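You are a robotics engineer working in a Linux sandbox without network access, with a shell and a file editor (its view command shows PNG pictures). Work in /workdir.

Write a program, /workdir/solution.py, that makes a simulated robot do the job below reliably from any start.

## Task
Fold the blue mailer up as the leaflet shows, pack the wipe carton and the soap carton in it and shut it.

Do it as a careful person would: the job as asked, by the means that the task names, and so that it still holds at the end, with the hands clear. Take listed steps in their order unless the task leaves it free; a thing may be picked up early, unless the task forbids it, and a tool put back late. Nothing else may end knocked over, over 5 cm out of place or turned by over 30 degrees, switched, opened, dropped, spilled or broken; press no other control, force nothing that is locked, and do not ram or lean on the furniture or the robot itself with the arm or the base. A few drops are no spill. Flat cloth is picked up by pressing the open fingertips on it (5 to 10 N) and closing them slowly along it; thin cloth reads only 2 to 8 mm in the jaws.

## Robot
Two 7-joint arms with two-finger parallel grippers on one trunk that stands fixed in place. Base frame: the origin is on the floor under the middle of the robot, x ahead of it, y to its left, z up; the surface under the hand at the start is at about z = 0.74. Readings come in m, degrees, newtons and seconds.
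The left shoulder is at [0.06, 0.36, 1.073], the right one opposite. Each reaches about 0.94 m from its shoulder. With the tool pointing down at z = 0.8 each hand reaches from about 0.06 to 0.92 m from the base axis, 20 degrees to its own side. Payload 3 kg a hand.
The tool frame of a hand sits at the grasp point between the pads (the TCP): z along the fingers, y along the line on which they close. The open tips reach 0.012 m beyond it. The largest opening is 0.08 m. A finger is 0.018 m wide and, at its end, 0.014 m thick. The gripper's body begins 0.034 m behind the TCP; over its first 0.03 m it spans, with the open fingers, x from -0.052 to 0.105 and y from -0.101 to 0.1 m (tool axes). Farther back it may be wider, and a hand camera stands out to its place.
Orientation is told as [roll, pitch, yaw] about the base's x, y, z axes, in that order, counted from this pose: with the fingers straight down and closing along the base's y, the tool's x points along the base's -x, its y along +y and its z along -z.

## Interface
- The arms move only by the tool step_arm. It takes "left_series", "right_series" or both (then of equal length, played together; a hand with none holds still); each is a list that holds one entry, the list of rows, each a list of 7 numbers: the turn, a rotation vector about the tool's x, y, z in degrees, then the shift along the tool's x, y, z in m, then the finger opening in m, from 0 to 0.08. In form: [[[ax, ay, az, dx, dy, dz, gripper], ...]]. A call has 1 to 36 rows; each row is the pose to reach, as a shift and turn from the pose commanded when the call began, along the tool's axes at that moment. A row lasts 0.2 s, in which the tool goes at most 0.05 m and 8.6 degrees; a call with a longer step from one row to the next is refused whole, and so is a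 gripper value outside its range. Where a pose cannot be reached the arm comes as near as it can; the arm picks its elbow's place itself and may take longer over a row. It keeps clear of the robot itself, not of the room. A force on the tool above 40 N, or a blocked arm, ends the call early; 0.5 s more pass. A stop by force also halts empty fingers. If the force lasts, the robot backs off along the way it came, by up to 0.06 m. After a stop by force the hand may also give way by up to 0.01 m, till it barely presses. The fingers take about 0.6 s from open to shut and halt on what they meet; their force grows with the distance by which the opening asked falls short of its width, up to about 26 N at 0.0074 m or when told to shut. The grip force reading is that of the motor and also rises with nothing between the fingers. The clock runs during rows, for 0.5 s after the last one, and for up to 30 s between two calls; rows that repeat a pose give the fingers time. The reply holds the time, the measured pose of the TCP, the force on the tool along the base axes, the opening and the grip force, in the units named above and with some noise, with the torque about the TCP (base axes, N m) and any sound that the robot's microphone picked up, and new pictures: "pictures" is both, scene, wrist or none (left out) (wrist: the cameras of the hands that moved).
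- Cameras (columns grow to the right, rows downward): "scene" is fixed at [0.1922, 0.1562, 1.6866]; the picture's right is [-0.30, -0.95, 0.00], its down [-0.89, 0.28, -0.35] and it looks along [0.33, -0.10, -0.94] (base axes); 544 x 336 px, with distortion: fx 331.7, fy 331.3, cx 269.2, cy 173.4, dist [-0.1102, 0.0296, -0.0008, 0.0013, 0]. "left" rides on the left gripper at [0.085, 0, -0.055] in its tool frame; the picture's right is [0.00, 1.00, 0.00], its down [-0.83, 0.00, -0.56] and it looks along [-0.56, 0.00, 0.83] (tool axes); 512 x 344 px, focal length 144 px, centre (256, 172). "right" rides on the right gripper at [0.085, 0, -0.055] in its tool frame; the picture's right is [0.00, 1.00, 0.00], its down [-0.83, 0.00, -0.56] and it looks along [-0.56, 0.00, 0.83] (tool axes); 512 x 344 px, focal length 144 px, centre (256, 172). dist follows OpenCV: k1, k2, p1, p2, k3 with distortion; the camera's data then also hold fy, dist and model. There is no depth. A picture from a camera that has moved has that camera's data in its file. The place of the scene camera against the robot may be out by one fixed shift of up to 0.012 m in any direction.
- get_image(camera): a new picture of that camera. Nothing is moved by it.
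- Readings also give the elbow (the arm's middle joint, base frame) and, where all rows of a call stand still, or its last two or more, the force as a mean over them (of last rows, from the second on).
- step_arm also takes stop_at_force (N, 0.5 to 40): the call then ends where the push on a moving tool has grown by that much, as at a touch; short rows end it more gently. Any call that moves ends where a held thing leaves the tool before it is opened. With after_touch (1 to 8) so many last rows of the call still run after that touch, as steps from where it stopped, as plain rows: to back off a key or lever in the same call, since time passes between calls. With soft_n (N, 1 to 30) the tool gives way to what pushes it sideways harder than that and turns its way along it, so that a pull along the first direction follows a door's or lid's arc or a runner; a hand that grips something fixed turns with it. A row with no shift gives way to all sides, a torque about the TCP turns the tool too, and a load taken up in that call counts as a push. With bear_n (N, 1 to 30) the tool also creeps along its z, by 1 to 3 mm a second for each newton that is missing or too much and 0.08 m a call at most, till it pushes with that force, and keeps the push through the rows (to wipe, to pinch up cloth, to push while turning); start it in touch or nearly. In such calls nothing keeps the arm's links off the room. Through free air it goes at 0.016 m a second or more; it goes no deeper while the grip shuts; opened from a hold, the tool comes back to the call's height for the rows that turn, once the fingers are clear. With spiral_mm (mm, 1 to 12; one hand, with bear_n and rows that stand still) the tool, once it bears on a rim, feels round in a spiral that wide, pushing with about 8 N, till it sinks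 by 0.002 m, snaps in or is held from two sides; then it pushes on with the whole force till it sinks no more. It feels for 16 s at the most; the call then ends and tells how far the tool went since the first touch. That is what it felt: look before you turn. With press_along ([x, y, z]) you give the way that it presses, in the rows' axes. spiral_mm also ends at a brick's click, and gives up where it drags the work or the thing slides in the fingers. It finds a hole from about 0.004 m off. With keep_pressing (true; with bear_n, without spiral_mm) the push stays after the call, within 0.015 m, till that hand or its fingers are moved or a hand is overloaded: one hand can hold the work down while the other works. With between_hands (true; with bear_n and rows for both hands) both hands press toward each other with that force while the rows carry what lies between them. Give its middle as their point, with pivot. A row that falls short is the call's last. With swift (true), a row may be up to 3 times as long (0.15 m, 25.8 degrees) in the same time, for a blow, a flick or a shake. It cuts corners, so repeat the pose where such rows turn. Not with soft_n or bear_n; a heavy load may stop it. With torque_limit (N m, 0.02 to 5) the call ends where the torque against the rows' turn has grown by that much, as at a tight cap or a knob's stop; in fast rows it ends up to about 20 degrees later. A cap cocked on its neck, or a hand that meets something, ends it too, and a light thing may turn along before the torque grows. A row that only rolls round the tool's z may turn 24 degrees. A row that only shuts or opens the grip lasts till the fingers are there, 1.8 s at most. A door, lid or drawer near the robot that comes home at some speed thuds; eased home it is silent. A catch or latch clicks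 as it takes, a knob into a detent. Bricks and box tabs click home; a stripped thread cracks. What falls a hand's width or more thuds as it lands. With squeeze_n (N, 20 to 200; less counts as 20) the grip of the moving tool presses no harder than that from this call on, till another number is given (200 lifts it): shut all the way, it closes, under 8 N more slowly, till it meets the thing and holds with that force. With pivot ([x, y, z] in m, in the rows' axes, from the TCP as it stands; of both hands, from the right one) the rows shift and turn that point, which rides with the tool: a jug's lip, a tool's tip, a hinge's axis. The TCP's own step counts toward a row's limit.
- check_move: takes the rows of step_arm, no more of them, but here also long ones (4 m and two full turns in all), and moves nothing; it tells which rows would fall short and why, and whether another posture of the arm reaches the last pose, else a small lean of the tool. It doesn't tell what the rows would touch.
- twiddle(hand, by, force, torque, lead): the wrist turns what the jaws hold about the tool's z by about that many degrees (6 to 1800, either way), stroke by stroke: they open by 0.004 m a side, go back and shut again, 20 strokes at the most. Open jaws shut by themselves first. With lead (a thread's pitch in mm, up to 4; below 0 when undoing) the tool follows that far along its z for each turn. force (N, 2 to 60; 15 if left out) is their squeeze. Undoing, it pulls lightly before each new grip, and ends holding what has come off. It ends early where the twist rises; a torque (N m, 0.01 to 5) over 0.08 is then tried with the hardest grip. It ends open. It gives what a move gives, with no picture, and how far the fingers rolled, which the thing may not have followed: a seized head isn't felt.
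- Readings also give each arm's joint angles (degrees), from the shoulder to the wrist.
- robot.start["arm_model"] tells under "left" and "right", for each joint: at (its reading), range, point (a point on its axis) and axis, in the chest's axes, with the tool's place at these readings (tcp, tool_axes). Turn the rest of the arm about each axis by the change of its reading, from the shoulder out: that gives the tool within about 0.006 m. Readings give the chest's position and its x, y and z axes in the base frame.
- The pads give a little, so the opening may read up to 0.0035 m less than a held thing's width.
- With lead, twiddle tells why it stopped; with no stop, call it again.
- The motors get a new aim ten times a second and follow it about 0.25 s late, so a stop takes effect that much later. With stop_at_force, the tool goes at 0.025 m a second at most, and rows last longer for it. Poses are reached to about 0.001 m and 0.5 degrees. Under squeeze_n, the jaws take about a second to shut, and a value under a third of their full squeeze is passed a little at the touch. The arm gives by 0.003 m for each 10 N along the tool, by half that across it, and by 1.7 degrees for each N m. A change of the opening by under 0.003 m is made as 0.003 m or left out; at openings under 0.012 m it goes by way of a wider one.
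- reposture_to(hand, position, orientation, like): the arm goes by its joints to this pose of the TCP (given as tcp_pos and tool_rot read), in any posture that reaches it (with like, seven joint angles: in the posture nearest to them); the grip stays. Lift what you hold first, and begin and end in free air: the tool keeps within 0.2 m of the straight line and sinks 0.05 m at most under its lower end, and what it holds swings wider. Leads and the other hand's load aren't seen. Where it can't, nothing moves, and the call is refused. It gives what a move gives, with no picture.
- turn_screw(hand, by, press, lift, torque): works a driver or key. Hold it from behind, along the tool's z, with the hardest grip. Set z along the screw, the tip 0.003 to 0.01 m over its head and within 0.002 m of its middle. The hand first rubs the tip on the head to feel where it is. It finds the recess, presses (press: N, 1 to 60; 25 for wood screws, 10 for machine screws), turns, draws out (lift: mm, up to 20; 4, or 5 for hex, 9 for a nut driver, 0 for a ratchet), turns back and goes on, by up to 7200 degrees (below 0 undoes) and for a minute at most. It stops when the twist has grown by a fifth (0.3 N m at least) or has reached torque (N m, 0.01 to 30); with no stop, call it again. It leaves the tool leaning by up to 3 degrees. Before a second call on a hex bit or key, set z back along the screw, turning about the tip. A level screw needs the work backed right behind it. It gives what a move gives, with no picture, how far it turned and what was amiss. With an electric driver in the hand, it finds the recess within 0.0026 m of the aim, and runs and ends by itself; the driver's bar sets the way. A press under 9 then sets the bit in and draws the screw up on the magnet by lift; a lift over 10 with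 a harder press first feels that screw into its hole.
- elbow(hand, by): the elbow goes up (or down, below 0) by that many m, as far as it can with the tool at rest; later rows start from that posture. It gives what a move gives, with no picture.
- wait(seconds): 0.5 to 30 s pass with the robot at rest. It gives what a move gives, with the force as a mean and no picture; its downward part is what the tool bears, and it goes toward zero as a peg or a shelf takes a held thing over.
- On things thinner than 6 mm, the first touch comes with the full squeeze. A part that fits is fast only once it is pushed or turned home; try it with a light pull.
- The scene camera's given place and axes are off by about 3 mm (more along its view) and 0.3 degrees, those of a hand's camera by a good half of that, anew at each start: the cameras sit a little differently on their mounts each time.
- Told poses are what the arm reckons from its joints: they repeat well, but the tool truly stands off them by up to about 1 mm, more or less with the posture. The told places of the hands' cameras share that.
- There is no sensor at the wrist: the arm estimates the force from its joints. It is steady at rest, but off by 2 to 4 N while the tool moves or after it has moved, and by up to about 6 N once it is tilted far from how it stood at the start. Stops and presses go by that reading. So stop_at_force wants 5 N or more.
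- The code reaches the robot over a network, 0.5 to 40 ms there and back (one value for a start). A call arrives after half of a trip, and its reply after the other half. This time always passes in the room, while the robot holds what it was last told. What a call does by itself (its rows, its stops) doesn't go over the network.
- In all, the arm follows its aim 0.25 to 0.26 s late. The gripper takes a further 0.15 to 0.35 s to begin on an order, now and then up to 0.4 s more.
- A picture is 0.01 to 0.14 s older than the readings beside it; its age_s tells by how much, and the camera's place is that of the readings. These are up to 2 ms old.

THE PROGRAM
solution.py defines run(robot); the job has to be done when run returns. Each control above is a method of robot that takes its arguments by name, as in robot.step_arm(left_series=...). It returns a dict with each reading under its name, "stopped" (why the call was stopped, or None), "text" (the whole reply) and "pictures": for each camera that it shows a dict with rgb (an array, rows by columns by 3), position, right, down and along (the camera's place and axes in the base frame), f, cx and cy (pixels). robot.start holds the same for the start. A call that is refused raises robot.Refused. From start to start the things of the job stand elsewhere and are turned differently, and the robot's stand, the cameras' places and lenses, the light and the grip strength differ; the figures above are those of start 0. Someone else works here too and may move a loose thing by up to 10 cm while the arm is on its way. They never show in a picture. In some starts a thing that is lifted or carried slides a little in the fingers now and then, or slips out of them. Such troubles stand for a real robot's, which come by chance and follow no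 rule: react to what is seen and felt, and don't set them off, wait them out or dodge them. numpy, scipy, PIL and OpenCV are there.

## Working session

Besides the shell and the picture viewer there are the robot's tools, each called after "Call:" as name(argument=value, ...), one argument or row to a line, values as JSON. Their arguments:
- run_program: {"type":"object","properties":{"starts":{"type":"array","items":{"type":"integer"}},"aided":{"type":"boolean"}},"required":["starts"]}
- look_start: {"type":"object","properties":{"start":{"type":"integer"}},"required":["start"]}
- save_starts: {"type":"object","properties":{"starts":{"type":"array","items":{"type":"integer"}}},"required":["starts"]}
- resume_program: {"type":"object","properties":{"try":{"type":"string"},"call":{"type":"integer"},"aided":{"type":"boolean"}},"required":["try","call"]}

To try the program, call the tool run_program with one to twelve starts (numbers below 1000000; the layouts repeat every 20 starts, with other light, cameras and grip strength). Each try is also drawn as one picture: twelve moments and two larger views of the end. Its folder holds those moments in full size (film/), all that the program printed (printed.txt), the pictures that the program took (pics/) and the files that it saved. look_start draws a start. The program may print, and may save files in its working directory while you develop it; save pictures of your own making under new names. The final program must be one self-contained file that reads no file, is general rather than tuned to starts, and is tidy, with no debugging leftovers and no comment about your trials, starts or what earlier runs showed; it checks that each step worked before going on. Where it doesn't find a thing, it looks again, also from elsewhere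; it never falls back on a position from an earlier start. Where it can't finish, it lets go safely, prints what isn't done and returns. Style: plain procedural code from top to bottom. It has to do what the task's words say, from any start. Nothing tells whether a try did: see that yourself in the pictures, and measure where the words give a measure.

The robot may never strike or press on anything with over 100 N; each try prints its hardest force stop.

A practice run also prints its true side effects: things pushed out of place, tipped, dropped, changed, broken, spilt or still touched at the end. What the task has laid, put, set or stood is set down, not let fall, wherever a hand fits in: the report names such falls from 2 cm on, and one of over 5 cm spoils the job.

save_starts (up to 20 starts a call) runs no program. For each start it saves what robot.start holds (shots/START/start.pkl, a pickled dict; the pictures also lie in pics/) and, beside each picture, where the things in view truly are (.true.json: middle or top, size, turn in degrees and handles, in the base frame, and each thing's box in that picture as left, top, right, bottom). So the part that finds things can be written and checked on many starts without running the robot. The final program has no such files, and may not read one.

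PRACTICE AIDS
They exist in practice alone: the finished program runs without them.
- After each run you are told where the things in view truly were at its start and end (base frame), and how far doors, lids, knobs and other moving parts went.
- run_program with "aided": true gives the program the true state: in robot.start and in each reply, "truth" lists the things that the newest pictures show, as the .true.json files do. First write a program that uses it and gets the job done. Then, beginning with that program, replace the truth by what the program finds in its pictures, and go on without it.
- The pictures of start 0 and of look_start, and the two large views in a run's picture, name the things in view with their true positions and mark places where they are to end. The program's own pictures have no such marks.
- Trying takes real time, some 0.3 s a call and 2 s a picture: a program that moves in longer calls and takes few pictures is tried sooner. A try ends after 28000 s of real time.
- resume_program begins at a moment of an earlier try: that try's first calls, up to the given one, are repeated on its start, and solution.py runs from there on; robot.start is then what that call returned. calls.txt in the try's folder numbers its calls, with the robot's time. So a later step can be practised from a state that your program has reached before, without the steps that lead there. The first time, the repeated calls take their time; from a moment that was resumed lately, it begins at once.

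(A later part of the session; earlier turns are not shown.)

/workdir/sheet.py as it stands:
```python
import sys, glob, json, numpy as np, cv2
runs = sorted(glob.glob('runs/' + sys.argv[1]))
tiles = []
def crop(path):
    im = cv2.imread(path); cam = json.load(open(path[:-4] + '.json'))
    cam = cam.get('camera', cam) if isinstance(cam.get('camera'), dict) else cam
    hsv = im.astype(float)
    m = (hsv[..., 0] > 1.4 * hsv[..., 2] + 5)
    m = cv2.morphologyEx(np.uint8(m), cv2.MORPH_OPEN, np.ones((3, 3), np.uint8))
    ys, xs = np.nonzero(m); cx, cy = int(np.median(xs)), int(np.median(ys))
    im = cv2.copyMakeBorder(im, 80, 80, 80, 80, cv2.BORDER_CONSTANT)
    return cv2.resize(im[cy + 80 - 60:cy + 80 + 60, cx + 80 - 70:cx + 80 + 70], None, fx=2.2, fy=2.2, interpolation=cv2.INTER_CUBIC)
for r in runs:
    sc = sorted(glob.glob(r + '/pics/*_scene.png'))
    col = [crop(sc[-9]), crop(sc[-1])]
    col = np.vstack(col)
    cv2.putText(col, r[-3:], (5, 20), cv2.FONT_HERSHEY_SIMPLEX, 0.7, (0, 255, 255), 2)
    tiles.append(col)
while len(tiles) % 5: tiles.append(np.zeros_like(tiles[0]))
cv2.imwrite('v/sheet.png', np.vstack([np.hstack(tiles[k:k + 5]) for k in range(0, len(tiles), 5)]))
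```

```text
truly, parts that move: blue mailer right lid wing turns from 90 (shut) to 0 (open) degrees: 0 at the start, 0 to 153.6 on the way, 89.3 at the end; blue mailer right back ear turns from 90 (shut) to 0 (open) degrees: 0 at the start, -1.2 to 142.2 on the way, 89.6 at the end; blue mailer right inner wall turns from 90 (shut) to 0 (open) degrees: 0 at the start, 0 to 102.2 on the way, 90.7 at the end; blue mailer left lid wing turns from 90 (shut) to 0 (open) degrees: 0 at the start, 0 to 154.7 on the way, 89.8 at the end; blue mailer right wall top turns from 90 (shut) to 0 (open) degrees: 0 at the start, -0.3 to 94.4 on the way, 88.6 at the end; blue mailer right outer wall turns from 90 (shut) to 0 (open) degrees: 0 at the start, 0 to 90.5 on the way, 89.6 at the end; blue mailer left back ear turns from 90 (shut) to 0 (open) degrees: 0 at the start, -3.1 to 144.4 on the way, 89.6 at the end; blue mailer lid turns from 90 (shut) to 0 (open) degrees: 0 at the start, -3.3 to 90.9 on the way, 90.9 at the end
The mailer is folded, packed and shut.

start 423: the program ran to its end; ended at 879 s after 441 calls; force stops 0; side effects: none; picture: runs/084_start423/film.png
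truly, at the start (base frame, m): blue mailer middle [0.379, -0.013, 0.741], turned -94.0 degrees; wipe carton middle [0.594, 0.215, 0.749], turned -157.0 degrees; blue mailer inside top [0.383, -0.013, 0.743], turned -94.0 degrees; soap carton middle [0.636, -0.253, 0.749], turned 11.0 degrees; blue mailer left back ear middle [0.481, 0.109, 0.741], turned to 0.0 degrees (shut 90.0, open 0.0); blue mailer left lid wing middle [0.577, 0.09, 0.741], turned to 0.0 degrees (shut 90.0, open 0.0); blue mailer left inner wall middle [0.392, 0.191, 0.741], turned to 0.0 degrees (shut 90.0, open 0.0); blue mailer left wall top middle [0.39, 0.156, 0.741], turned to 0.0 degrees (shut 90.0, open 0.0); blue mailer left outer wall middle [0.388, 0.122, 0.741], turned to 0.0 degrees (shut 90.0, open 0.0); blue mailer right back ear middle [0.465, -0.147, 0.741], turned to 0.0 degrees (shut 90.0, open 0.0); blue mailer right inner wall middle [0.366, -0.217, 0.741], turned to 0.0 degrees (shut 90.0, open 0.0); blue mailer lid middle [0.568, -0.025, 0.741], turned to -0.0 degrees (shut 90.0, open 0.0); blue mailer back wall middle [0.475, -0.019, 0.741], turned to -0.0 degrees (shut 90.0, open 0.0); blue mailer right wall top middle [0.369, -0.183, 0.741], turned to 0.0 degrees (shut 90.0, open 0.0); blue mailer right lid wing middle [0.562, -0.14, 0.741], turned to 0.0 degrees (shut 90.0, open 0.0); yellow t-shirt middle [0.521, 0.399, 0.772], its own corners (two of the hem, then the upper outer ends) [[0.442, 0.395, 0.741], [0.514, 0.403, 0.741], [0.57, 0.301, 0.741], [0.466, 0.476, 0.741]], the middle of its top edge [0.605, 0.377, 0.745], 20% lying open
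truly, at the end (base frame, m): blue mailer left wall top middle [0.428, 0.1, 0.805], turned to 89.5 degrees (shut 90.0, open 0.0); blue mailer right wall top middle [0.424, -0.1, 0.805], turned to 88.2 degrees (shut 90.0, open 0.0); blue mailer left outer wall middle [0.428, 0.104, 0.773], turned to 89.6 degrees (shut 90.0, open 0.0); blue mailer right outer wall middle [0.424, -0.103, 0.773], turned to 89.6 degrees (shut 90.0, open 0.0); blue mailer left lid wing middle [0.428, 0.092, 0.779], turned to 90.0 degrees (shut 90.0, open 0.0); blue mailer left inner wall middle [0.428, 0.096, 0.774], turned to 89.8 degrees (shut 90.0, open 0.0); blue mailer right lid wing middle [0.424, -0.092, 0.779], turned to 89.8 degrees (shut 90.0, open 0.0); blue mailer right inner wall middle [0.424, -0.096, 0.774], turned to 91.1 degrees (shut 90.0, open 0.0); yellow t-shirt middle [0.521, 0.399, 0.772], its own corners (two of the hem, then the upper outer ends) [[0.442, 0.395, 0.741], [0.514, 0.403, 0.741], [0.57, 0.301, 0.741], [0.466, 0.476, 0.741]], the middle of its top edge [0.605, 0.377, 0.745], 20% lying open; blue mailer lid middle [0.426, 0.0, 0.803], turned to 90.4 degrees (shut 90.0, open 0.0); blue mailer front wall middle [0.362, 0.001, 0.773], turned to 89.2 degrees (shut 90.0, open 0.0); blue mailer back wall middle [0.489, -0.001, 0.773], turned to 91.2 degrees (shut 90.0, open 0.0)
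truly, parts that move: blue mailer left back ear turns from 90 (shut) to 0 (open) degrees: 0 at the start, -2.9 to 143.7 on the way, 89.6 at the end; blue mailer left lid wing turns from 90 (shut) to 0 (open) degrees: 0 at the start, 0 to 154.9 on the way, 90 at the end; blue mailer left inner wall turns from 90 (shut) to 0 (open) degrees: 0 at the start, 0 to 109.6 on the way, 89.8 at the end; blue mailer left wall top turns from 90 (shut) to 0 (open) degrees: 0 at the start, -0.3 to 98.3 on the way, 89.5 at the end; blue mailer left outer wall turns from 90 (shut) to 0 (open) degrees: 0 at the start, -0.3 to 90.4 on the way, 89.6 at the end; blue mailer right back ear turns from 90 (shut) to 0 (open) degrees: 0 at the start, -1.2 to 142.6 on the way, 89.6 at the end; blue mailer right inner wall turns from 90 (shut) to 0 (open) degrees: 0 at the start, 0 to 109.6 on the way, 91.1 at the end; blue mailer lid turns from 90 (shut) to 0 (open) degrees: -0 at the start, -3.4 to 90.9 on the way, 90.4 at the end
The mailer is folded, packed and shut.

start 424: the program ran to its end; ended at 782 s after 400 calls; force stops 0; side effects: none; picture: runs/084_start424/film.png
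truly, at the start (base frame, m): blue mailer middle [0.432, -0.017, 0.741], turned -80.0 degrees; wipe carton middle [0.589, 0.221, 0.749], turned -157.0 degrees; blue mailer inside top [0.436, -0.016, 0.743], turned -80.0 degrees; soap carton middle [0.623, -0.259, 0.749], turned -78.0 degrees; yellow t-shirt middle [0.571, 0.399, 0.772], its own corners (two of the hem, then the upper outer ends) [[0.492, 0.395, 0.741], [0.564, 0.403, 0.741], [0.62, 0.301, 0.741], [0.516, 0.476, 0.741]], the middle of its top edge [0.655, 0.377, 0.745], 20% lying open; blue mailer left lid wing middle [0.6, 0.13, 0.741], turned to 0.0 degrees (shut 90.0, open 0.0); blue mailer left back ear middle [0.503, 0.126, 0.741], turned to 0.0 degrees (shut 90.0, open 0.0); blue mailer right inner wall middle [0.468, -0.218, 0.741], turned to 0.0 degrees (shut 90.0, open 0.0); blue mailer left inner wall middle [0.397, 0.184, 0.741], turned to 0.0 degrees (shut 90.0, open 0.0); blue mailer right wall top middle [0.462, -0.184, 0.741], turned to 0.0 degrees (shut 90.0, open 0.0); blue mailer left wall top middle [0.403, 0.15, 0.741], turned to 0.0 degrees (shut 90.0, open 0.0); blue mailer right outer wall middle [0.456, -0.15, 0.741], turned to 0.0 degrees (shut 90.0, open 0.0); blue mailer left outer wall middle [0.409, 0.116, 0.741], turned to 0.0 degrees (shut 90.0, open 0.0); blue mailer right front ear middle [0.362, -0.16, 0.741], turned to -0.0 degrees (shut 90.0, open 0.0); blue mailer right back ear middle [0.547, -0.127, 0.741], turned to 0.0 degrees (shut 90.0, open 0.0); blue mailer lid middle [0.619, 0.016, 0.741], turned to -0.0 degrees (shut 90.0, open 0.0)
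truly, at the end (base frame, m): blue mailer right wall top middle [0.424, -0.1, 0.805], turned to 88.5 degrees (shut 90.0, open 0.0); blue mailer left wall top middle [0.425, 0.1, 0.805], turned to 88.3 degrees (shut 90.0, open 0.0); blue mailer right outer wall middle [0.424, -0.104, 0.773], turned to 89.6 degrees (shut 90.0, open 0.0); blue mailer left outer wall middle [0.425, 0.103, 0.773], turned to 89.6 degrees (shut 90.0, open 0.0); blue mailer right inner wall middle [0.424, -0.096, 0.774], turned to 90.8 degrees (shut 90.0, open 0.0); blue mailer left inner wall middle [0.425, 0.096, 0.774], turned to 91.0 degrees (shut 90.0, open 0.0); yellow t-shirt middle [0.571, 0.399, 0.772], its own corners (two of the hem, then the upper outer ends) [[0.492, 0.395, 0.741], [0.564, 0.403, 0.741], [0.62, 0.301, 0.741], [0.516, 0.476, 0.741]], the middle of its top edge [0.655, 0.377, 0.745], 20% lying open; blue mailer lid middle [0.425, 0.0, 0.802], turned to 90.9 degrees (shut 90.0, open 0.0); blue mailer front wall middle [0.36, 0.0, 0.773], turned to 89.2 degrees (shut 90.0, open 0.0); blue mailer back wall middle [0.488, 0.0, 0.773], turned to 91.2 degrees (shut 90.0, open 0.0)
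truly, parts that move: blue mailer left lid wing turns from 90 (shut) to 0 (open) degrees: 0 at the start, 0 to 155.4 on the way, 90.6 at the end; blue mailer left back ear turns from 90 (shut) to 0 (open) degrees: 0 at the start, -3.2 to 144.3 on the way, 89.6 at the end; blue mailer right inner wall turns from 90 (shut) to 0 (open) degrees: 0 at the start, 0 to 109.8 on the way, 90.8 at the end; blue mailer left inner wall turns from 90 (shut) to 0 (open) degrees: 0 at the start, 0 to 109.8 on the way, 91 at the end; blue mailer right wall top turns from 90 (shut) to 0 (open) degrees: 0 at the start, -0.3 to 95.6 on the way, 88.5 at the end; blue mailer left wall top turns from 90 (shut) to 0 (open) degrees: 0 at the start, -0.3 to 98.1 on the way, 88.3 at the end; blue mailer right outer wall turns from 90 (shut) to 0 (open) degrees: 0 at the start, 0 to 90.5 on the way, 89.6 at the end; blue mailer left outer wall turns from 90 (shut) to 0 (open) degrees: 0 at the start, 0 to 90.4 on the way, 89.6 at the end
The mailer is folded, packed and shut.

start 425: the program ran to its end; ended at 791 s after 408 calls; force stops 0; side effects: none; picture: runs/084_start425/film.png
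truly, at the start (base frame, m): blue mailer middle [0.448, 0.064, 0.741], turned -94.0 degrees; wipe carton middle [0.628, 0.271, 0.749], turned -6.0 degrees; blue mailer inside top [0.452, 0.063, 0.743], turned -94.0 degrees; soap carton middle [0.682, -0.211, 0.749], turned -59.0 degrees; blue mailer left inner wall middle [0.461, 0.267, 0.741], turned to 0.0 degrees (shut 90.0, open 0.0); blue mailer left wall top middle [0.459, 0.233, 0.741], turned to 0.0 degrees (shut 90.0, open 0.0); yellow t-shirt middle [0.571, 0.45, 0.772], its own corners (two of the hem, then the upper outer ends) [[0.492, 0.445, 0.741], [0.564, 0.454, 0.741], [0.62, 0.351, 0.741], [0.516, 0.526, 0.741]], the middle of its top edge [0.655, 0.427, 0.745], 20% lying open; blue mailer left outer wall middle [0.457, 0.198, 0.741], turned to 0.0 degrees (shut 90.0, open 0.0); blue mailer left back ear middle [0.55, 0.186, 0.741], turned to 0.0 degrees (shut 90.0, open 0.0); blue mailer left front ear middle [0.362, 0.198, 0.741], turned to -0.0 degrees (shut 90.0, open 0.0); blue mailer right lid wing middle [0.63, -0.064, 0.741], turned to 0.0 degrees (shut 90.0, open 0.0); blue mailer right back ear middle [0.533, -0.071, 0.741], turned to 0.0 degrees (shut 90.0, open 0.0); blue mailer left lid wing middle [0.646, 0.166, 0.741], turned to 0.0 degrees (shut 90.0, open 0.0); blue mailer right inner wall middle [0.434, -0.14, 0.741], turned to 0.0 degrees (shut 90.0, open 0.0); blue mailer right wall top middle [0.436, -0.106, 0.741], turned to 0.0 degrees (shut 90.0, open 0.0); blue mailer right outer wall middle [0.439, -0.071, 0.741], turned to 0.0 degrees (shut 90.0, open 0.0)
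truly, at the end (base frame, m): blue mailer right wall top middle [0.429, -0.1, 0.805], turned to 88.2 degrees (shut 90.0, open 0.0); blue mailer left wall top middle [0.427, 0.1, 0.805], turned to 89.5 degrees (shut 90.0, open 0.0); blue mailer right outer wall middle [0.429, -0.104, 0.773], turned to 89.6 degrees (shut 90.0, open 0.0); blue mailer left outer wall middle [0.427, 0.103, 0.773], turned to 89.6 degrees (shut 90.0, open 0.0); blue mailer right inner wall middle [0.429, -0.096, 0.774], turned to 91.2 degrees (shut 90.0, open 0.0); blue mailer left inner wall middle [0.427, 0.096, 0.774], turned to 89.9 degrees (shut 90.0, open 0.0); blue mailer lid middle [0.428, 0.0, 0.802], turned to 90.8 degrees (shut 90.0, open 0.0); blue mailer front wall middle [0.363, -0.001, 0.773], turned to 89.2 degrees (shut 90.0, open 0.0); yellow t-shirt middle [0.571, 0.45, 0.772], its own corners (two of the hem, then the upper outer ends) [[0.492, 0.445, 0.741], [0.564, 0.454, 0.741], [0.62, 0.351, 0.741], [0.516, 0.526, 0.741]], the middle of its top edge [0.655, 0.427, 0.745], 20% lying open; blue mailer back wall middle [0.491, 0.001, 0.773], turned to 91.2 degrees (shut 90.0, open 0.0)
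truly, parts that move: blue mailer left inner wall turns from 90 (shut) to 0 (open) degrees: 0 at the start, 0 to 105.8 on the way, 89.9 at the end; blue mailer left wall top turns from 90 (shut) to 0 (open) degrees: 0 at the start, -0.3 to 98.1 on the way, 89.5 at the end; blue mailer left outer wall turns from 90 (shut) to 0 (open) degrees: 0 at the start, 0 to 90.1 on the way, 89.6 at the end; blue mailer left back ear turns from 90 (shut) to 0 (open) degrees: 0 at the start, -3 to 144.1 on the way, 89.6 at the end; blue mailer left front ear turns from 90 (shut) to 0 (open) degrees: -0 at the start, -14.8 to 142 on the way, 89.6 at the end; blue mailer right lid wing turns from 90 (shut) to 0 (open) degrees: 0 at the start, 0 to 156.6 on the way, 91.1 at the end; blue mailer right back ear turns from 90 (shut) to 0 (open) degrees: 0 at the start, -1.2 to 143.7 on the way, 89.6 at the end; blue mailer left lid wing turns from 90 (shut) to 0 (open) degrees: 0 at the start, 0 to 156 on the way, 90.7 at the end
The mailer is folded, packed and shut.

start 426: the program ran to its end; ended at 794 s after 399 calls; force stops 0; side effects: none; picture: runs/084_start426/film.png
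truly, at the start (base frame, m): blue mailer middle [0.433, 0.148, 0.741], turned -119.0 degrees; wipe carton middle [0.678, 0.304, 0.749], turned -16.0 degrees; blue mailer inside top [0.436, 0.146, 0.743], turned -119.0 degrees; soap carton middle [0.684, -0.187, 0.749], turned 9.0 degrees; blue mailer left front ear middle [0.414, 0.307, 0.741], turned to -0.0 degrees (shut 90.0, open 0.0); blue mailer left outer wall middle [0.499, 0.266, 0.741], turned to 0.0 degrees (shut 90.0, open 0.0); blue mailer left wall top middle [0.516, 0.296, 0.741], turned to 0.0 degrees (shut 90.0, open 0.0); blue mailer left inner wall middle [0.533, 0.326, 0.741], turned to 0.0 degrees (shut 90.0, open 0.0); blue mailer front wall middle [0.35, 0.195, 0.741], turned to 0.0 degrees (shut 90.0, open 0.0); blue mailer right lid wing middle [0.543, -0.046, 0.741], turned to 0.0 degrees (shut 90.0, open 0.0); blue mailer left back ear middle [0.578, 0.214, 0.741], turned to 0.0 degrees (shut 90.0, open 0.0); blue mailer right back ear middle [0.452, -0.01, 0.741], turned to 0.0 degrees (shut 90.0, open 0.0); yellow t-shirt middle [0.571, 0.5, 0.772], its own corners (two of the hem, then the upper outer ends) [[0.492, 0.495, 0.741], [0.564, 0.504, 0.741], [0.62, 0.401, 0.741], [0.516, 0.576, 0.741]], the middle of its top edge [0.655, 0.477, 0.745], 20% lying open; blue mailer back wall middle [0.516, 0.102, 0.741], turned to -0.0 degrees (shut 90.0, open 0.0); blue mailer right inner wall middle [0.333, -0.03, 0.741], turned to 0.0 degrees (shut 90.0, open 0.0); blue mailer right wall top middle [0.35, 0.0, 0.741], turned to 0.0 degrees (shut 90.0, open 0.0)
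truly, at the end (base frame, m): blue mailer right wall top middle [0.426, -0.099, 0.805], turned to 87.5 degrees (shut 90.0, open 0.0); blue mailer left wall top middle [0.424, 0.101, 0.805], turned to 89.3 degrees (shut 90.0, open 0.0); blue mailer right outer wall middle [0.426, -0.102, 0.773], turned to 89.6 degrees (shut 90.0, open 0.0); blue mailer left outer wall middle [0.424, 0.105, 0.773], turned to 89.6 degrees (shut 90.0, open 0.0); blue mailer right lid wing middle [0.426, -0.091, 0.779], turned to 89.6 degrees (shut 90.0, open 0.0); blue mailer right inner wall middle [0.426, -0.095, 0.774], turned to 91.8 degrees (shut 90.0, open 0.0); blue mailer left inner wall middle [0.424, 0.098, 0.774], turned to 90.1 degrees (shut 90.0, open 0.0); blue mailer lid middle [0.425, 0.001, 0.802], turned to 90.9 degrees (shut 90.0, open 0.0); blue mailer tuck flap middle [0.364, 0.001, 0.772], turned to 90.1 degrees (shut 90.0, open 0.0); blue mailer front wall middle [0.361, 0.001, 0.773], turned to 89.3 degrees (shut 90.0, open 0.0); blue mailer back wall middle [0.488, 0.002, 0.773], turned to 91.2 degrees (shut 90.0, open 0.0); yellow t-shirt middle [0.571, 0.5, 0.772], its own corners (two of the hem, then the upper outer ends) [[0.492, 0.495, 0.741], [0.564, 0.504, 0.741], [0.62, 0.401, 0.741], [0.516, 0.576, 0.741]], the middle of its top edge [0.655, 0.477, 0.745], 20% lying open
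truly, parts that move: blue mailer left front ear turns from 90 (shut) to 0 (open) degrees: -0 at the start, -11.7 to 144.5 on the way, 89.6 at the end; blue mailer left outer wall turns from 90 (shut) to 0 (open) degrees: 0 at the start, 0 to 89.9 on the way, 89.6 at the end; blue mailer left wall top turns from 90 (shut) to 0 (open) degrees: 0 at the start, -0.5 to 98.3 on the way, 89.3 at the end; blue mailer left inner wall turns from 90 (shut) to 0 (open) degrees: 0 at the start, 0 to 108.2 on the way, 90.1 at the end; blue mailer front wall turns from 90 (shut) to 0 (open) degrees: 0 at the start, 0 to 141.8 on the way, 89.3 at the end; blue mailer right lid wing turns from 90 (shut) to 0 (open) degrees: 0 at the start, 0 to 154.5 on the way, 89.6 at the end; blue mailer left back ear turns from 90 (shut) to 0 (open) degrees: 0 at the start, -1.2 to 143.3 on the way, 89.6 at the end; blue mailer right back ear turns from 90 (shut) to 0 (open) degrees: 0 at the start, -3 to 143 on the way, 89.6 at the end
The mailer is folded, packed and shut.

start 427: the program ran to its end; ended at 776 s after 379 calls; force stops 0; side effects: none; picture: runs/084_start427/film.png
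truly, at the start (base frame, m): blue mailer middle [0.411, 0.022, 0.741], turned -90.0 degrees; wipe carton middle [0.592, 0.223, 0.749], turned -19.0 degrees; blue mailer inside top [0.415, 0.022, 0.743], turned -90.0 degrees; soap carton middle [0.639, -0.241, 0.749], turned 6.0 degrees; yellow t-shirt middle [0.521, 0.399, 0.772], its own corners (two of the hem, then the upper outer ends) [[0.442, 0.395, 0.741], [0.514, 0.403, 0.741], [0.57, 0.301, 0.741], [0.466, 0.476, 0.741]], the middle of its top edge [0.605, 0.377, 0.745], 20% lying open; blue mailer right inner wall middle [0.411, -0.182, 0.741], turned to 0.0 degrees (shut 90.0, open 0.0); blue mailer right wall top middle [0.411, -0.148, 0.741], turned to 0.0 degrees (shut 90.0, open 0.0); blue mailer right back ear middle [0.505, -0.107, 0.741], turned to 0.0 degrees (shut 90.0, open 0.0); blue mailer right outer wall middle [0.411, -0.113, 0.741], turned to 0.0 degrees (shut 90.0, open 0.0); blue mailer left lid wing middle [0.602, 0.137, 0.741], turned to 0.0 degrees (shut 90.0, open 0.0); blue mailer left back ear middle [0.505, 0.151, 0.741], turned to 0.0 degrees (shut 90.0, open 0.0); blue mailer right lid wing middle [0.602, -0.094, 0.741], turned to 0.0 degrees (shut 90.0, open 0.0); blue mailer right front ear middle [0.317, -0.106, 0.741], turned to -0.0 degrees (shut 90.0, open 0.0); blue mailer left inner wall middle [0.411, 0.226, 0.741], turned to 0.0 degrees (shut 90.0, open 0.0); blue mailer left wall top middle [0.411, 0.192, 0.741], turned to 0.0 degrees (shut 90.0, open 0.0); blue mailer left outer wall middle [0.411, 0.157, 0.741], turned to 0.0 degrees (shut 90.0, open 0.0)
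truly, at the end (base frame, m): blue mailer right wall top middle [0.424, -0.102, 0.805], turned to 88.2 degrees (shut 90.0, open 0.0); blue mailer left wall top middle [0.424, 0.099, 0.805], turned to 90.4 degrees (shut 90.0, open 0.0); blue mailer right outer wall middle [0.424, -0.105, 0.773], turned to 89.6 degrees (shut 90.0, open 0.0); blue mailer left outer wall middle [0.424, 0.102, 0.773], turned to 89.6 degrees (shut 90.0, open 0.0); blue mailer right inner wall middle [0.424, -0.098, 0.774], turned to 91.1 degrees (shut 90.0, open 0.0); blue mailer left lid wing middle [0.424, 0.091, 0.779], turned to 89.8 degrees (shut 90.0, open 0.0); blue mailer left inner wall middle [0.424, 0.095, 0.773], turned to 89.0 degrees (shut 90.0, open 0.0); yellow t-shirt middle [0.521, 0.399, 0.772], its own corners (two of the hem, then the upper outer ends) [[0.442, 0.395, 0.741], [0.514, 0.403, 0.741], [0.57, 0.301, 0.741], [0.466, 0.476, 0.741]], the middle of its top edge [0.605, 0.377, 0.745], 20% lying open; blue mailer lid middle [0.424, -0.001, 0.802], turned to 90.9 degrees (shut 90.0, open 0.0); blue mailer front wall middle [0.36, -0.002, 0.773], turned to 89.2 degrees (shut 90.0, open 0.0); blue mailer back wall middle [0.487, -0.001, 0.773], turned to 91.2 degrees (shut 90.0, open 0.0)
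truly, parts that move: blue mailer right inner wall turns from 90 (shut) to 0 (open) degrees: 0 at the start, 0 to 109.2 on the way, 91.1 at the end; blue mailer right wall top turns from 90 (shut) to 0 (open) degrees: 0 at the start, -0.4 to 94.6 on the way, 88.2 at the end; blue mailer right back ear turns from 90 (shut) to 0 (open) degrees: 0 at the start, -1.2 to 143.4 on the way, 89.6 at the end; blue mailer right outer wall turns from 90 (shut) to 0 (open) degrees: 0 at the start, 0 to 90.5 on the way, 89.6 at the end; blue mailer left lid wing turns from 90 (shut) to 0 (open) degrees: 0 at the start, 0 to 154.8 on the way, 89.8 at the end; blue mailer left back ear turns from 90 (shut) to 0 (open) degrees: 0 at the start, -3 to 142.6 on the way, 89.6 at the end; blue mailer right lid wing turns from 90 (shut) to 0 (open) degrees: 0 at the start, 0 to 154.1 on the way, 89.4 at the end; blue mailer right front ear turns from 90 (shut) to 0 (open) degrees: -0 at the start, -15.5 to 145.6 on the way, 89.6 at the end
The mailer is folded, packed and shut.

start 428: the program ran to its end; ended at 783 s after 371 calls; force stops 0; side effects: none; picture: runs/084_start428/film.png
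truly, at the start (base frame, m): blue mailer middle [0.384, -0.018, 0.741], turned -110.0 degrees; wipe carton middle [0.623, 0.216, 0.749], turned 16.0 degrees; blue mailer inside top [0.387, -0.019, 0.743], turned -110.0 degrees; soap carton middle [0.57, -0.274, 0.749], turned 134.0 degrees; blue mailer right lid wing middle [0.523, -0.192, 0.741], turned to 0.0 degrees (shut 90.0, open 0.0); blue mailer right back ear middle [0.428, -0.171, 0.741], turned to 0.0 degrees (shut 90.0, open 0.0); blue mailer lid middle [0.562, -0.083, 0.741], turned to 0.0 degrees (shut 90.0, open 0.0); blue mailer back wall middle [0.473, -0.05, 0.741], turned to 0.0 degrees (shut 90.0, open 0.0); blue mailer tuck flap middle [0.646, -0.113, 0.742], turned to -0.0 degrees (shut 90.0, open 0.0); blue mailer left inner wall middle [0.453, 0.174, 0.741], turned to 0.0 degrees (shut 90.0, open 0.0); yellow t-shirt middle [0.521, 0.4, 0.772], its own corners (two of the hem, then the upper outer ends) [[0.442, 0.395, 0.741], [0.514, 0.404, 0.741], [0.57, 0.301, 0.741], [0.466, 0.476, 0.741]], the middle of its top edge [0.605, 0.377, 0.745], 20% lying open; blue mailer right outer wall middle [0.337, -0.145, 0.741], turned to 0.0 degrees (shut 90.0, open 0.0); blue mailer right wall top middle [0.325, -0.177, 0.741], turned to 0.0 degrees (shut 90.0, open 0.0); blue mailer left wall top middle [0.442, 0.142, 0.741], turned to 0.0 degrees (shut 90.0, open 0.0); blue mailer right inner wall middle [0.314, -0.21, 0.741], turned to 0.0 degrees (shut 90.0, open 0.0); blue mailer left back ear middle [0.516, 0.071, 0.741], turned to 0.0 degrees (shut 90.0, open 0.0)
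truly, at the end (base frame, m): blue mailer right wall top middle [0.439, -0.101, 0.805], turned to 88.5 degrees (shut 90.0, open 0.0); blue mailer left wall top middle [0.44, 0.099, 0.805], turned to 90.1 degrees (shut 90.0, open 0.0); blue mailer right outer wall middle [0.439, -0.104, 0.773], turned to 89.6 degrees (shut 90.0, open 0.0); blue mailer left outer wall middle [0.44, 0.103, 0.773], turned to 89.6 degrees (shut 90.0, open 0.0); blue mailer right inner wall middle [0.439, -0.097, 0.774], turned to 90.8 degrees (shut 90.0, open 0.0); blue mailer left lid wing middle [0.44, 0.091, 0.779], turned to 90.1 degrees (shut 90.0, open 0.0); blue mailer left inner wall middle [0.44, 0.095, 0.773], turned to 89.2 degrees (shut 90.0, open 0.0); yellow t-shirt middle [0.521, 0.4, 0.772], its own corners (two of the hem, then the upper outer ends) [[0.442, 0.395, 0.741], [0.514, 0.404, 0.741], [0.57, 0.301, 0.741], [0.466, 0.476, 0.741]], the middle of its top edge [0.605, 0.377, 0.745], 20% lying open; blue mailer lid middle [0.44, -0.001, 0.802], turned to 90.9 degrees (shut 90.0, open 0.0); blue mailer front wall middle [0.375, -0.001, 0.773], turned to 89.2 degrees (shut 90.0, open 0.0); blue mailer back wall middle [0.503, -0.001, 0.773], turned to 91.2 degrees (shut 90.0, open 0.0)
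truly, parts that move: blue mailer right lid wing turns from 90 (shut) to 0 (open) degrees: 0 at the start, 0 to 155 on the way, 89.8 at the end; blue mailer right back ear turns from 90 (shut) to 0 (open) degrees: 0 at the start, -1.1 to 143.9 on the way, 89.6 at the end; blue mailer lid turns from 90 (shut) to 0 (open) degrees: 0 at the start, -3.4 to 90.9 on the way, 90.9 at the end; blue mailer back wall turns from 90 (shut) to 0 (open) degrees: 0 at the start, 0 to 136.6 on the way, 91.2 at the end; blue mailer tuck flap turns from 90 (shut) to 0 (open) degrees: -0 at the start, -0.6 to 155 on the way, 91 at the end; blue mailer left inner wall turns from 90 (shut) to 0 (open) degrees: 0 at the start, 0 to 106.8 on the way, 89.2 at the end; blue mailer right outer wall turns from 90 (shut) to 0 (open) degrees: 0 at the start, 0 to 89.9 on the way, 89.6 at the end; blue mailer right wall top turns from 90 (shut) to 0 (open) degrees: 0 at the start, -0.4 to 97.8 on the way, 88.5 at the end
The mailer is folded, packed and shut.

start 429: the program ran to its end; ended at 838 s after 431 calls; force stops 0; side effects: none; picture: runs/084_start429/film.png
truly, at the start (base frame, m): blue mailer middle [0.39, 0.02, 0.741], turned -96.0 degrees; wipe carton middle [0.553, 0.263, 0.749], turned 18.0 degrees; blue mailer inside top [0.394, 0.019, 0.743], turned -96.0 degrees; soap carton middle [0.586, -0.223, 0.749], turned 156.0 degrees; blue mailer left back ear middle [0.498, 0.137, 0.741], turned to 0.0 degrees (shut 90.0, open 0.0); blue mailer left lid wing middle [0.592, 0.113, 0.741], turned to 0.0 degrees (shut 90.0, open 0.0); blue mailer left wall top middle [0.409, 0.188, 0.741], turned to 0.0 degrees (shut 90.0, open 0.0); blue mailer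 left inner wall middle [0.413, 0.222, 0.741], turned to 0.0 degrees (shut 90.0, open 0.0); blue mailer left outer wall middle [0.405, 0.154, 0.741], turned to 0.0 degrees (shut 90.0, open 0.0); blue mailer back wall middle [0.485, 0.009, 0.741], turned to -0.0 degrees (shut 90.0, open 0.0); blue mailer right lid wing middle [0.566, -0.117, 0.741], turned to 0.0 degrees (shut 90.0, open 0.0); blue mailer lid middle [0.578, -0.002, 0.741], turned to -0.0 degrees (shut 90.0, open 0.0); blue mailer left front ear middle [0.311, 0.158, 0.741], turned to -0.0 degrees (shut 90.0, open 0.0); yellow t-shirt middle [0.521, 0.45, 0.772], its own corners (two of the hem, then the upper outer ends) [[0.442, 0.445, 0.741], [0.514, 0.454, 0.741], [0.57, 0.351, 0.741], [0.466, 0.526, 0.741]], the middle of its top edge [0.605, 0.427, 0.745], 20% lying open; blue mailer right back ear middle [0.469, -0.119, 0.741], turned to 0.0 degrees (shut 90.0, open 0.0); blue mailer tuck flap middle [0.668, -0.012, 0.741], turned to -0.0 degrees (shut 90.0, open 0.0)
truly, at the end (base frame, m): blue mailer right wall top middle [0.423, -0.101, 0.805], turned to 87.8 degrees (shut 90.0, open 0.0); blue mailer left wall top middle [0.422, 0.1, 0.805], turned to 88.9 degrees (shut 90.0, open 0.0); blue mailer right outer wall middle [0.423, -0.104, 0.773], turned to 89.6 degrees (shut 90.0, open 0.0); blue mailer left outer wall middle [0.422, 0.103, 0.773], turned to 89.6 degrees (shut 90.0, open 0.0); blue mailer right inner wall middle [0.423, -0.097, 0.774], turned to 91.5 degrees (shut 90.0, open 0.0); blue mailer left inner wall middle [0.422, 0.096, 0.774], turned to 90.5 degrees (shut 90.0, open 0.0); yellow t-shirt middle [0.521, 0.45, 0.772], its own corners (two of the hem, then the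 upper outer ends) [[0.442, 0.445, 0.741], [0.514, 0.454, 0.741], [0.57, 0.351, 0.741], [0.466, 0.526, 0.741]], the middle of its top edge [0.605, 0.427, 0.745], 20% lying open; blue mailer lid middle [0.423, 0.0, 0.802], turned to 90.9 degrees (shut 90.0, open 0.0); blue mailer front wall middle [0.358, -0.001, 0.773], turned to 89.2 degrees (shut 90.0, open 0.0)
truly, parts that move: blue mailer left back ear turns from 90 (shut) to 0 (open) degrees: 0 at the start, -3 to 143.5 on the way, 89.6 at the end; blue mailer left lid wing turns from 90 (shut) to 0 (open) degrees: 0 at the start, 0 to 153.9 on the way, 89.4 at the end; blue mailer left wall top turns from 90 (shut) to 0 (open) degrees: 0 at the start, -0.3 to 98 on the way, 88.9 at the end; blue mailer left inner wall turns from 90 (shut) to 0 (open) degrees: 0 at the start, 0 to 109.7 on the way, 90.5 at the end; blue mailer left outer wall turns from 90 (shut) to 0 (open) degrees: 0 at the start, 0 to 90 on the way, 89.6 at the end; blue mailer back wall turns from 90 (shut) to 0 (open) degrees: -0 at the start, -0 to 136.6 on the way, 91.2 at the end; blue mailer right lid wing turns from 90 (shut) to 0 (open) degrees: 0 at the start, 0 to 155.5 on the way, 90.5 at the end; blue mailer lid turns from 90 (shut) to 0 (open) degrees: -0 at the start, -3.2 to 90.9 on the way, 90.9 at the end
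The mailer is folded, packed and shut.
```

```bash
cd /workdir && python3 sheet.py '084*' && ls runs/084_start422/pics | wc -l && python3 - <<'E'
import glob,re
for d in sorted(glob.glob('runs/08[34]_*')):
    C=[l.split() for l in open(d+'/calls.txt')]
    s=''.join('g' if c[3]=='get_image' else 'm' for c in C)
    looks=[m.start()+1 for m in re.finditer('ggg+',s)]
    print(d[-3:],len(looks),[round(float(C[i][1])) for i in looks])
E
```

```text
268
430 19 [10, 66, 102, 154, 185, 243, 267, 310, 372, 454, 528, 553, 566, 588, 601, 667, 711, 752, 790]
431 18 [10, 74, 109, 163, 176, 219, 269, 319, 413, 492, 514, 527, 552, 564, 643, 692, 751, 790]
432 20 [11, 74, 121, 182, 207, 244, 289, 340, 422, 495, 520, 533, 545, 569, 582, 597, 661, 705, 759, 800]
433 20 [10, 75, 111, 172, 202, 256, 300, 350, 430, 508, 522, 542, 554, 574, 587, 599, 653, 696, 752, 790]
434 20 [9, 63, 103, 166, 191, 228, 283, 329, 410, 489, 513, 526, 538, 556, 569, 581, 636, 679, 730, 770]
435 19 [10, 65, 100, 161, 185, 222, 278, 323, 404, 481, 504, 517, 533, 547, 560, 614, 658, 698, 736]
436 20 [10, 72, 134, 196, 221, 274, 320, 371, 464, 540, 556, 578, 591, 604, 627, 640, 696, 739, 791, 830]
437 18 [11, 74, 108, 170, 183, 220, 269, 314, 393, 469, 493, 506, 530, 542, 596, 639, 679, 717]
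438 21 [11, 65, 100, 161, 192, 239, 286, 334, 384, 476, 566, 593, 606, 619, 641, 654, 666, 731, 774, 837, 876]
439 18 [10, 73, 108, 166, 178, 215, 266, 312, 394, 470, 492, 505, 529, 542, 606, 650, 700, 738]
420 20 [10, 73, 108, 178, 204, 241, 299, 349, 448, 539, 567, 579, 592, 614, 627, 642, 706, 750, 802, 841]
421 18 [9, 63, 97, 150, 173, 210, 260, 304, 385, 463, 486, 499, 523, 536, 601, 645, 695, 734]
422 23 [9, 63, 124, 186, 210, 263, 291, 352, 413, 430, 508, 523, 606, 634, 646, 657, 681, 694, 707, 772, 815, 882, 922]
423 21 [10, 77, 138, 209, 239, 292, 337, 393, 475, 490, 570, 586, 610, 623, 643, 656, 678, 732, 776, 834, 873]
424 21 [9, 64, 98, 158, 170, 207, 256, 305, 385, 399, 473, 487, 510, 523, 542, 555, 576, 635, 680, 736, 775]
425 23 [9, 63, 98, 150, 166, 202, 215, 273, 323, 338, 417, 433, 508, 535, 548, 559, 579, 592, 604, 658, 702, 744, 785]
426 20 [10, 72, 107, 174, 189, 226, 274, 323, 402, 474, 502, 514, 525, 549, 561, 574, 638, 682, 750, 788]
427 19 [9, 63, 123, 185, 208, 260, 304, 349, 429, 509, 537, 549, 568, 581, 593, 646, 689, 730, 769]
428 18 [9, 74, 108, 166, 190, 244, 288, 339, 421, 498, 522, 534, 559, 572, 649, 694, 736, 776]
429 22 [9, 72, 107, 164, 187, 225, 237, 285, 334, 419, 434, 508, 535, 548, 570, 594, 607, 618, 693, 736, 794, 833]
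```

View /workdir/v/sheet.png

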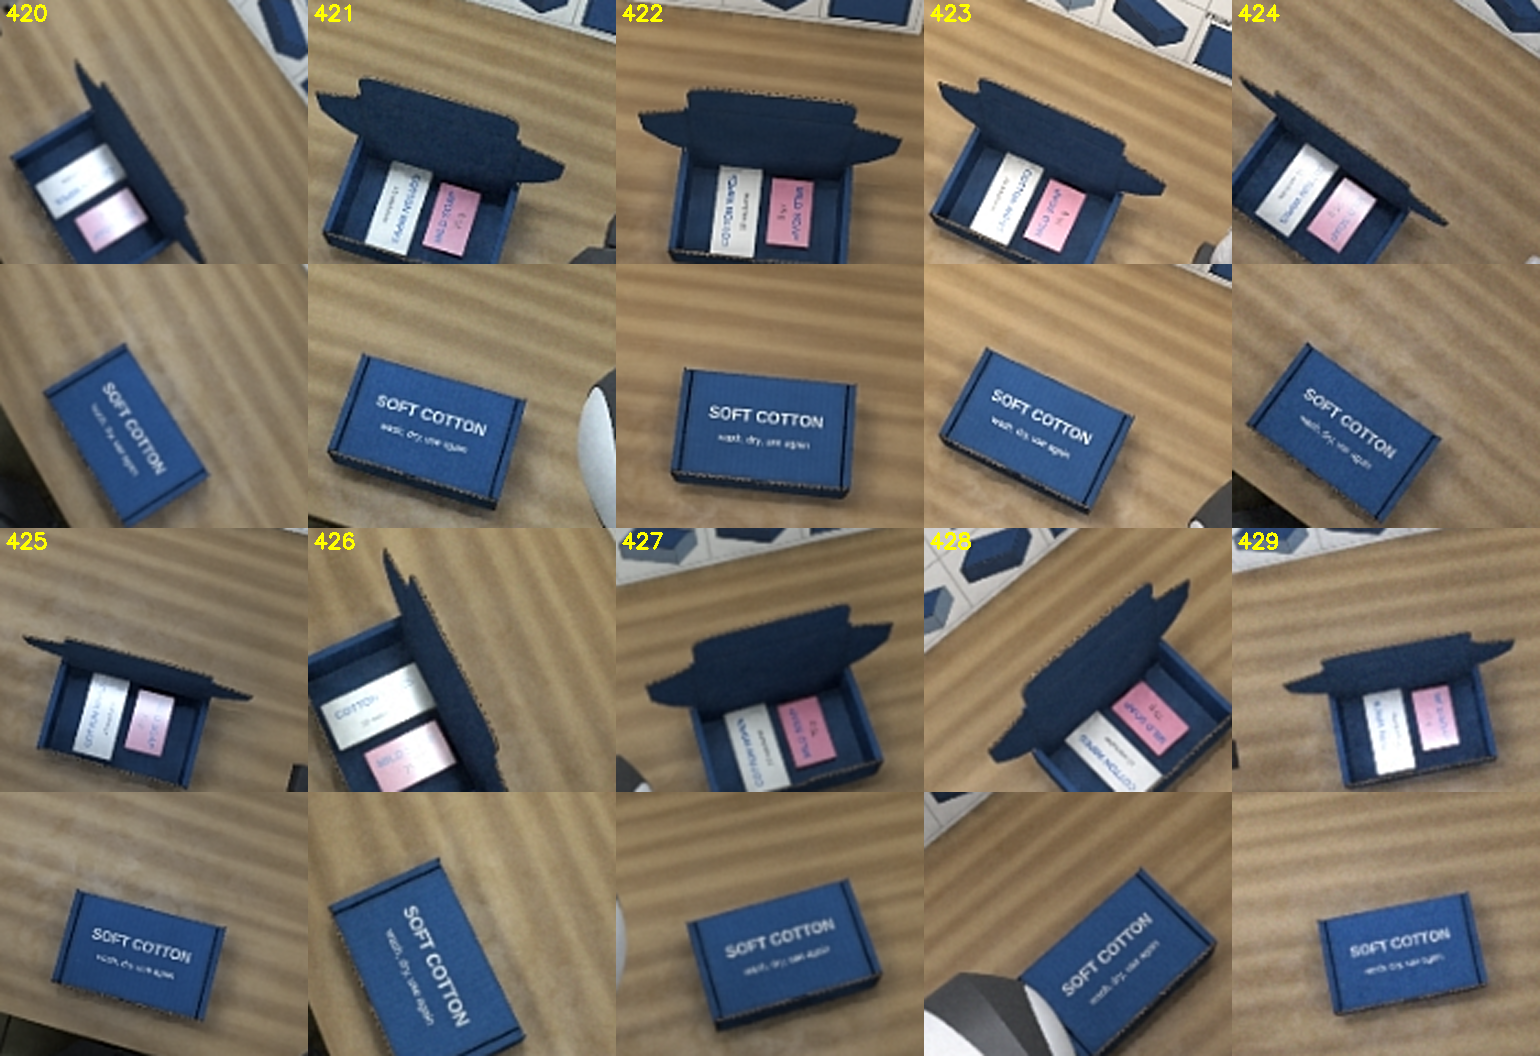

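```bash
cd /workdir && cmp prog.py solution.py && md5sum solution.py && wc -l solution.py && grep -n -E "open\(|pickle|truth|import |print\(" solution.py; grep -n "#" solution.py | grep -v -- "-----" | cut -c1-170
```

```text
c79d87af42b463bd0178b4bf5255806a  solution.py
1152 solution.py
7:import re
8:from itertools import product
10:import cv2
11:import numpy as np
12:from scipy.ndimage import binary_propagation, map_coordinates
13:from scipy.optimize import least_squares
14:from scipy.spatial.transform import Rotation as Rot
1130:            print(f"Trying to {what}: {trouble}")
1150:        print("The mailer is folded, packed and shut.")
1152:        print(f"Stopped: {trouble}. Not done: {', '.join(step[0] for step in left)}.")
20:DOWN = np.diag([-1.0, 1.0, -1.0])   # the tool's axes with the fingers straight down
21:TIP = 12.0                          # the fingertips reach this far beyond the TCP
22:MIDDLE = (445, 0, 0)                # x, y and heading at which both arms reach the mailer best
23:LEAD = 8.0                          # a carton is held with its middle this far ahead of the fingers
24:WOOD = (138, 115, 83)               # pictures are balanced so that the table has this colour
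25:MARGIN = 2.0                        # edge points are taken this many pixels outside the card
26:S = {}                              # the robot, its last reply, the commanded poses and what is known of the things
44:# The blank, lying flat: parent, a point of the crease, the way from it into the panel, outline.
323:        rgb = rgb[:int(picture["cy"] + 0.72 * picture["f"])]   # the other rows show the gripper's body
326:    if len(brown) > 500:   # the table's wood tells the light and the colour cast
535:    first = 160 if hoped.get("tuck") or hoped.get("lid") else 0   # from lower down these are out of view
658:    feel_height(hand, at(8, 0, step=0.6))   # there is nothing to feel where the edge overhangs the table
815:# Rows of the inner fingertip's v and z, the hand's roll and its opening.
880:    move({holder: [on_tuck(87.5, 0, 0, 3) if loose else on_front(side, 40, 7)]})   # leave the side wall room between the ends
907:LANE = 275   # this far from the mailer's middle a hand gets past the wing of the lid
962:        move({hand: poses}, jolts=0, squeeze_n=24)   # a hard grip crushes a carton
985:        if opening(hand) > width - 6:   # still in the hand: put it back
1006:# Rows of the lid's angle, the hand's roll and its opening.
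1078:    move({"left": dwell([at(93 - S["failures"] % 2, 0, 80, 1)], 3)})   # lightly: after a hard press the lid springs up again
1090:        set_box(*MIDDLE)   # not seen yet: the hands look for it from both sides of the middle
1103:# What to do, how, the angles that it leaves, and what has to be seen or heard at least.
```

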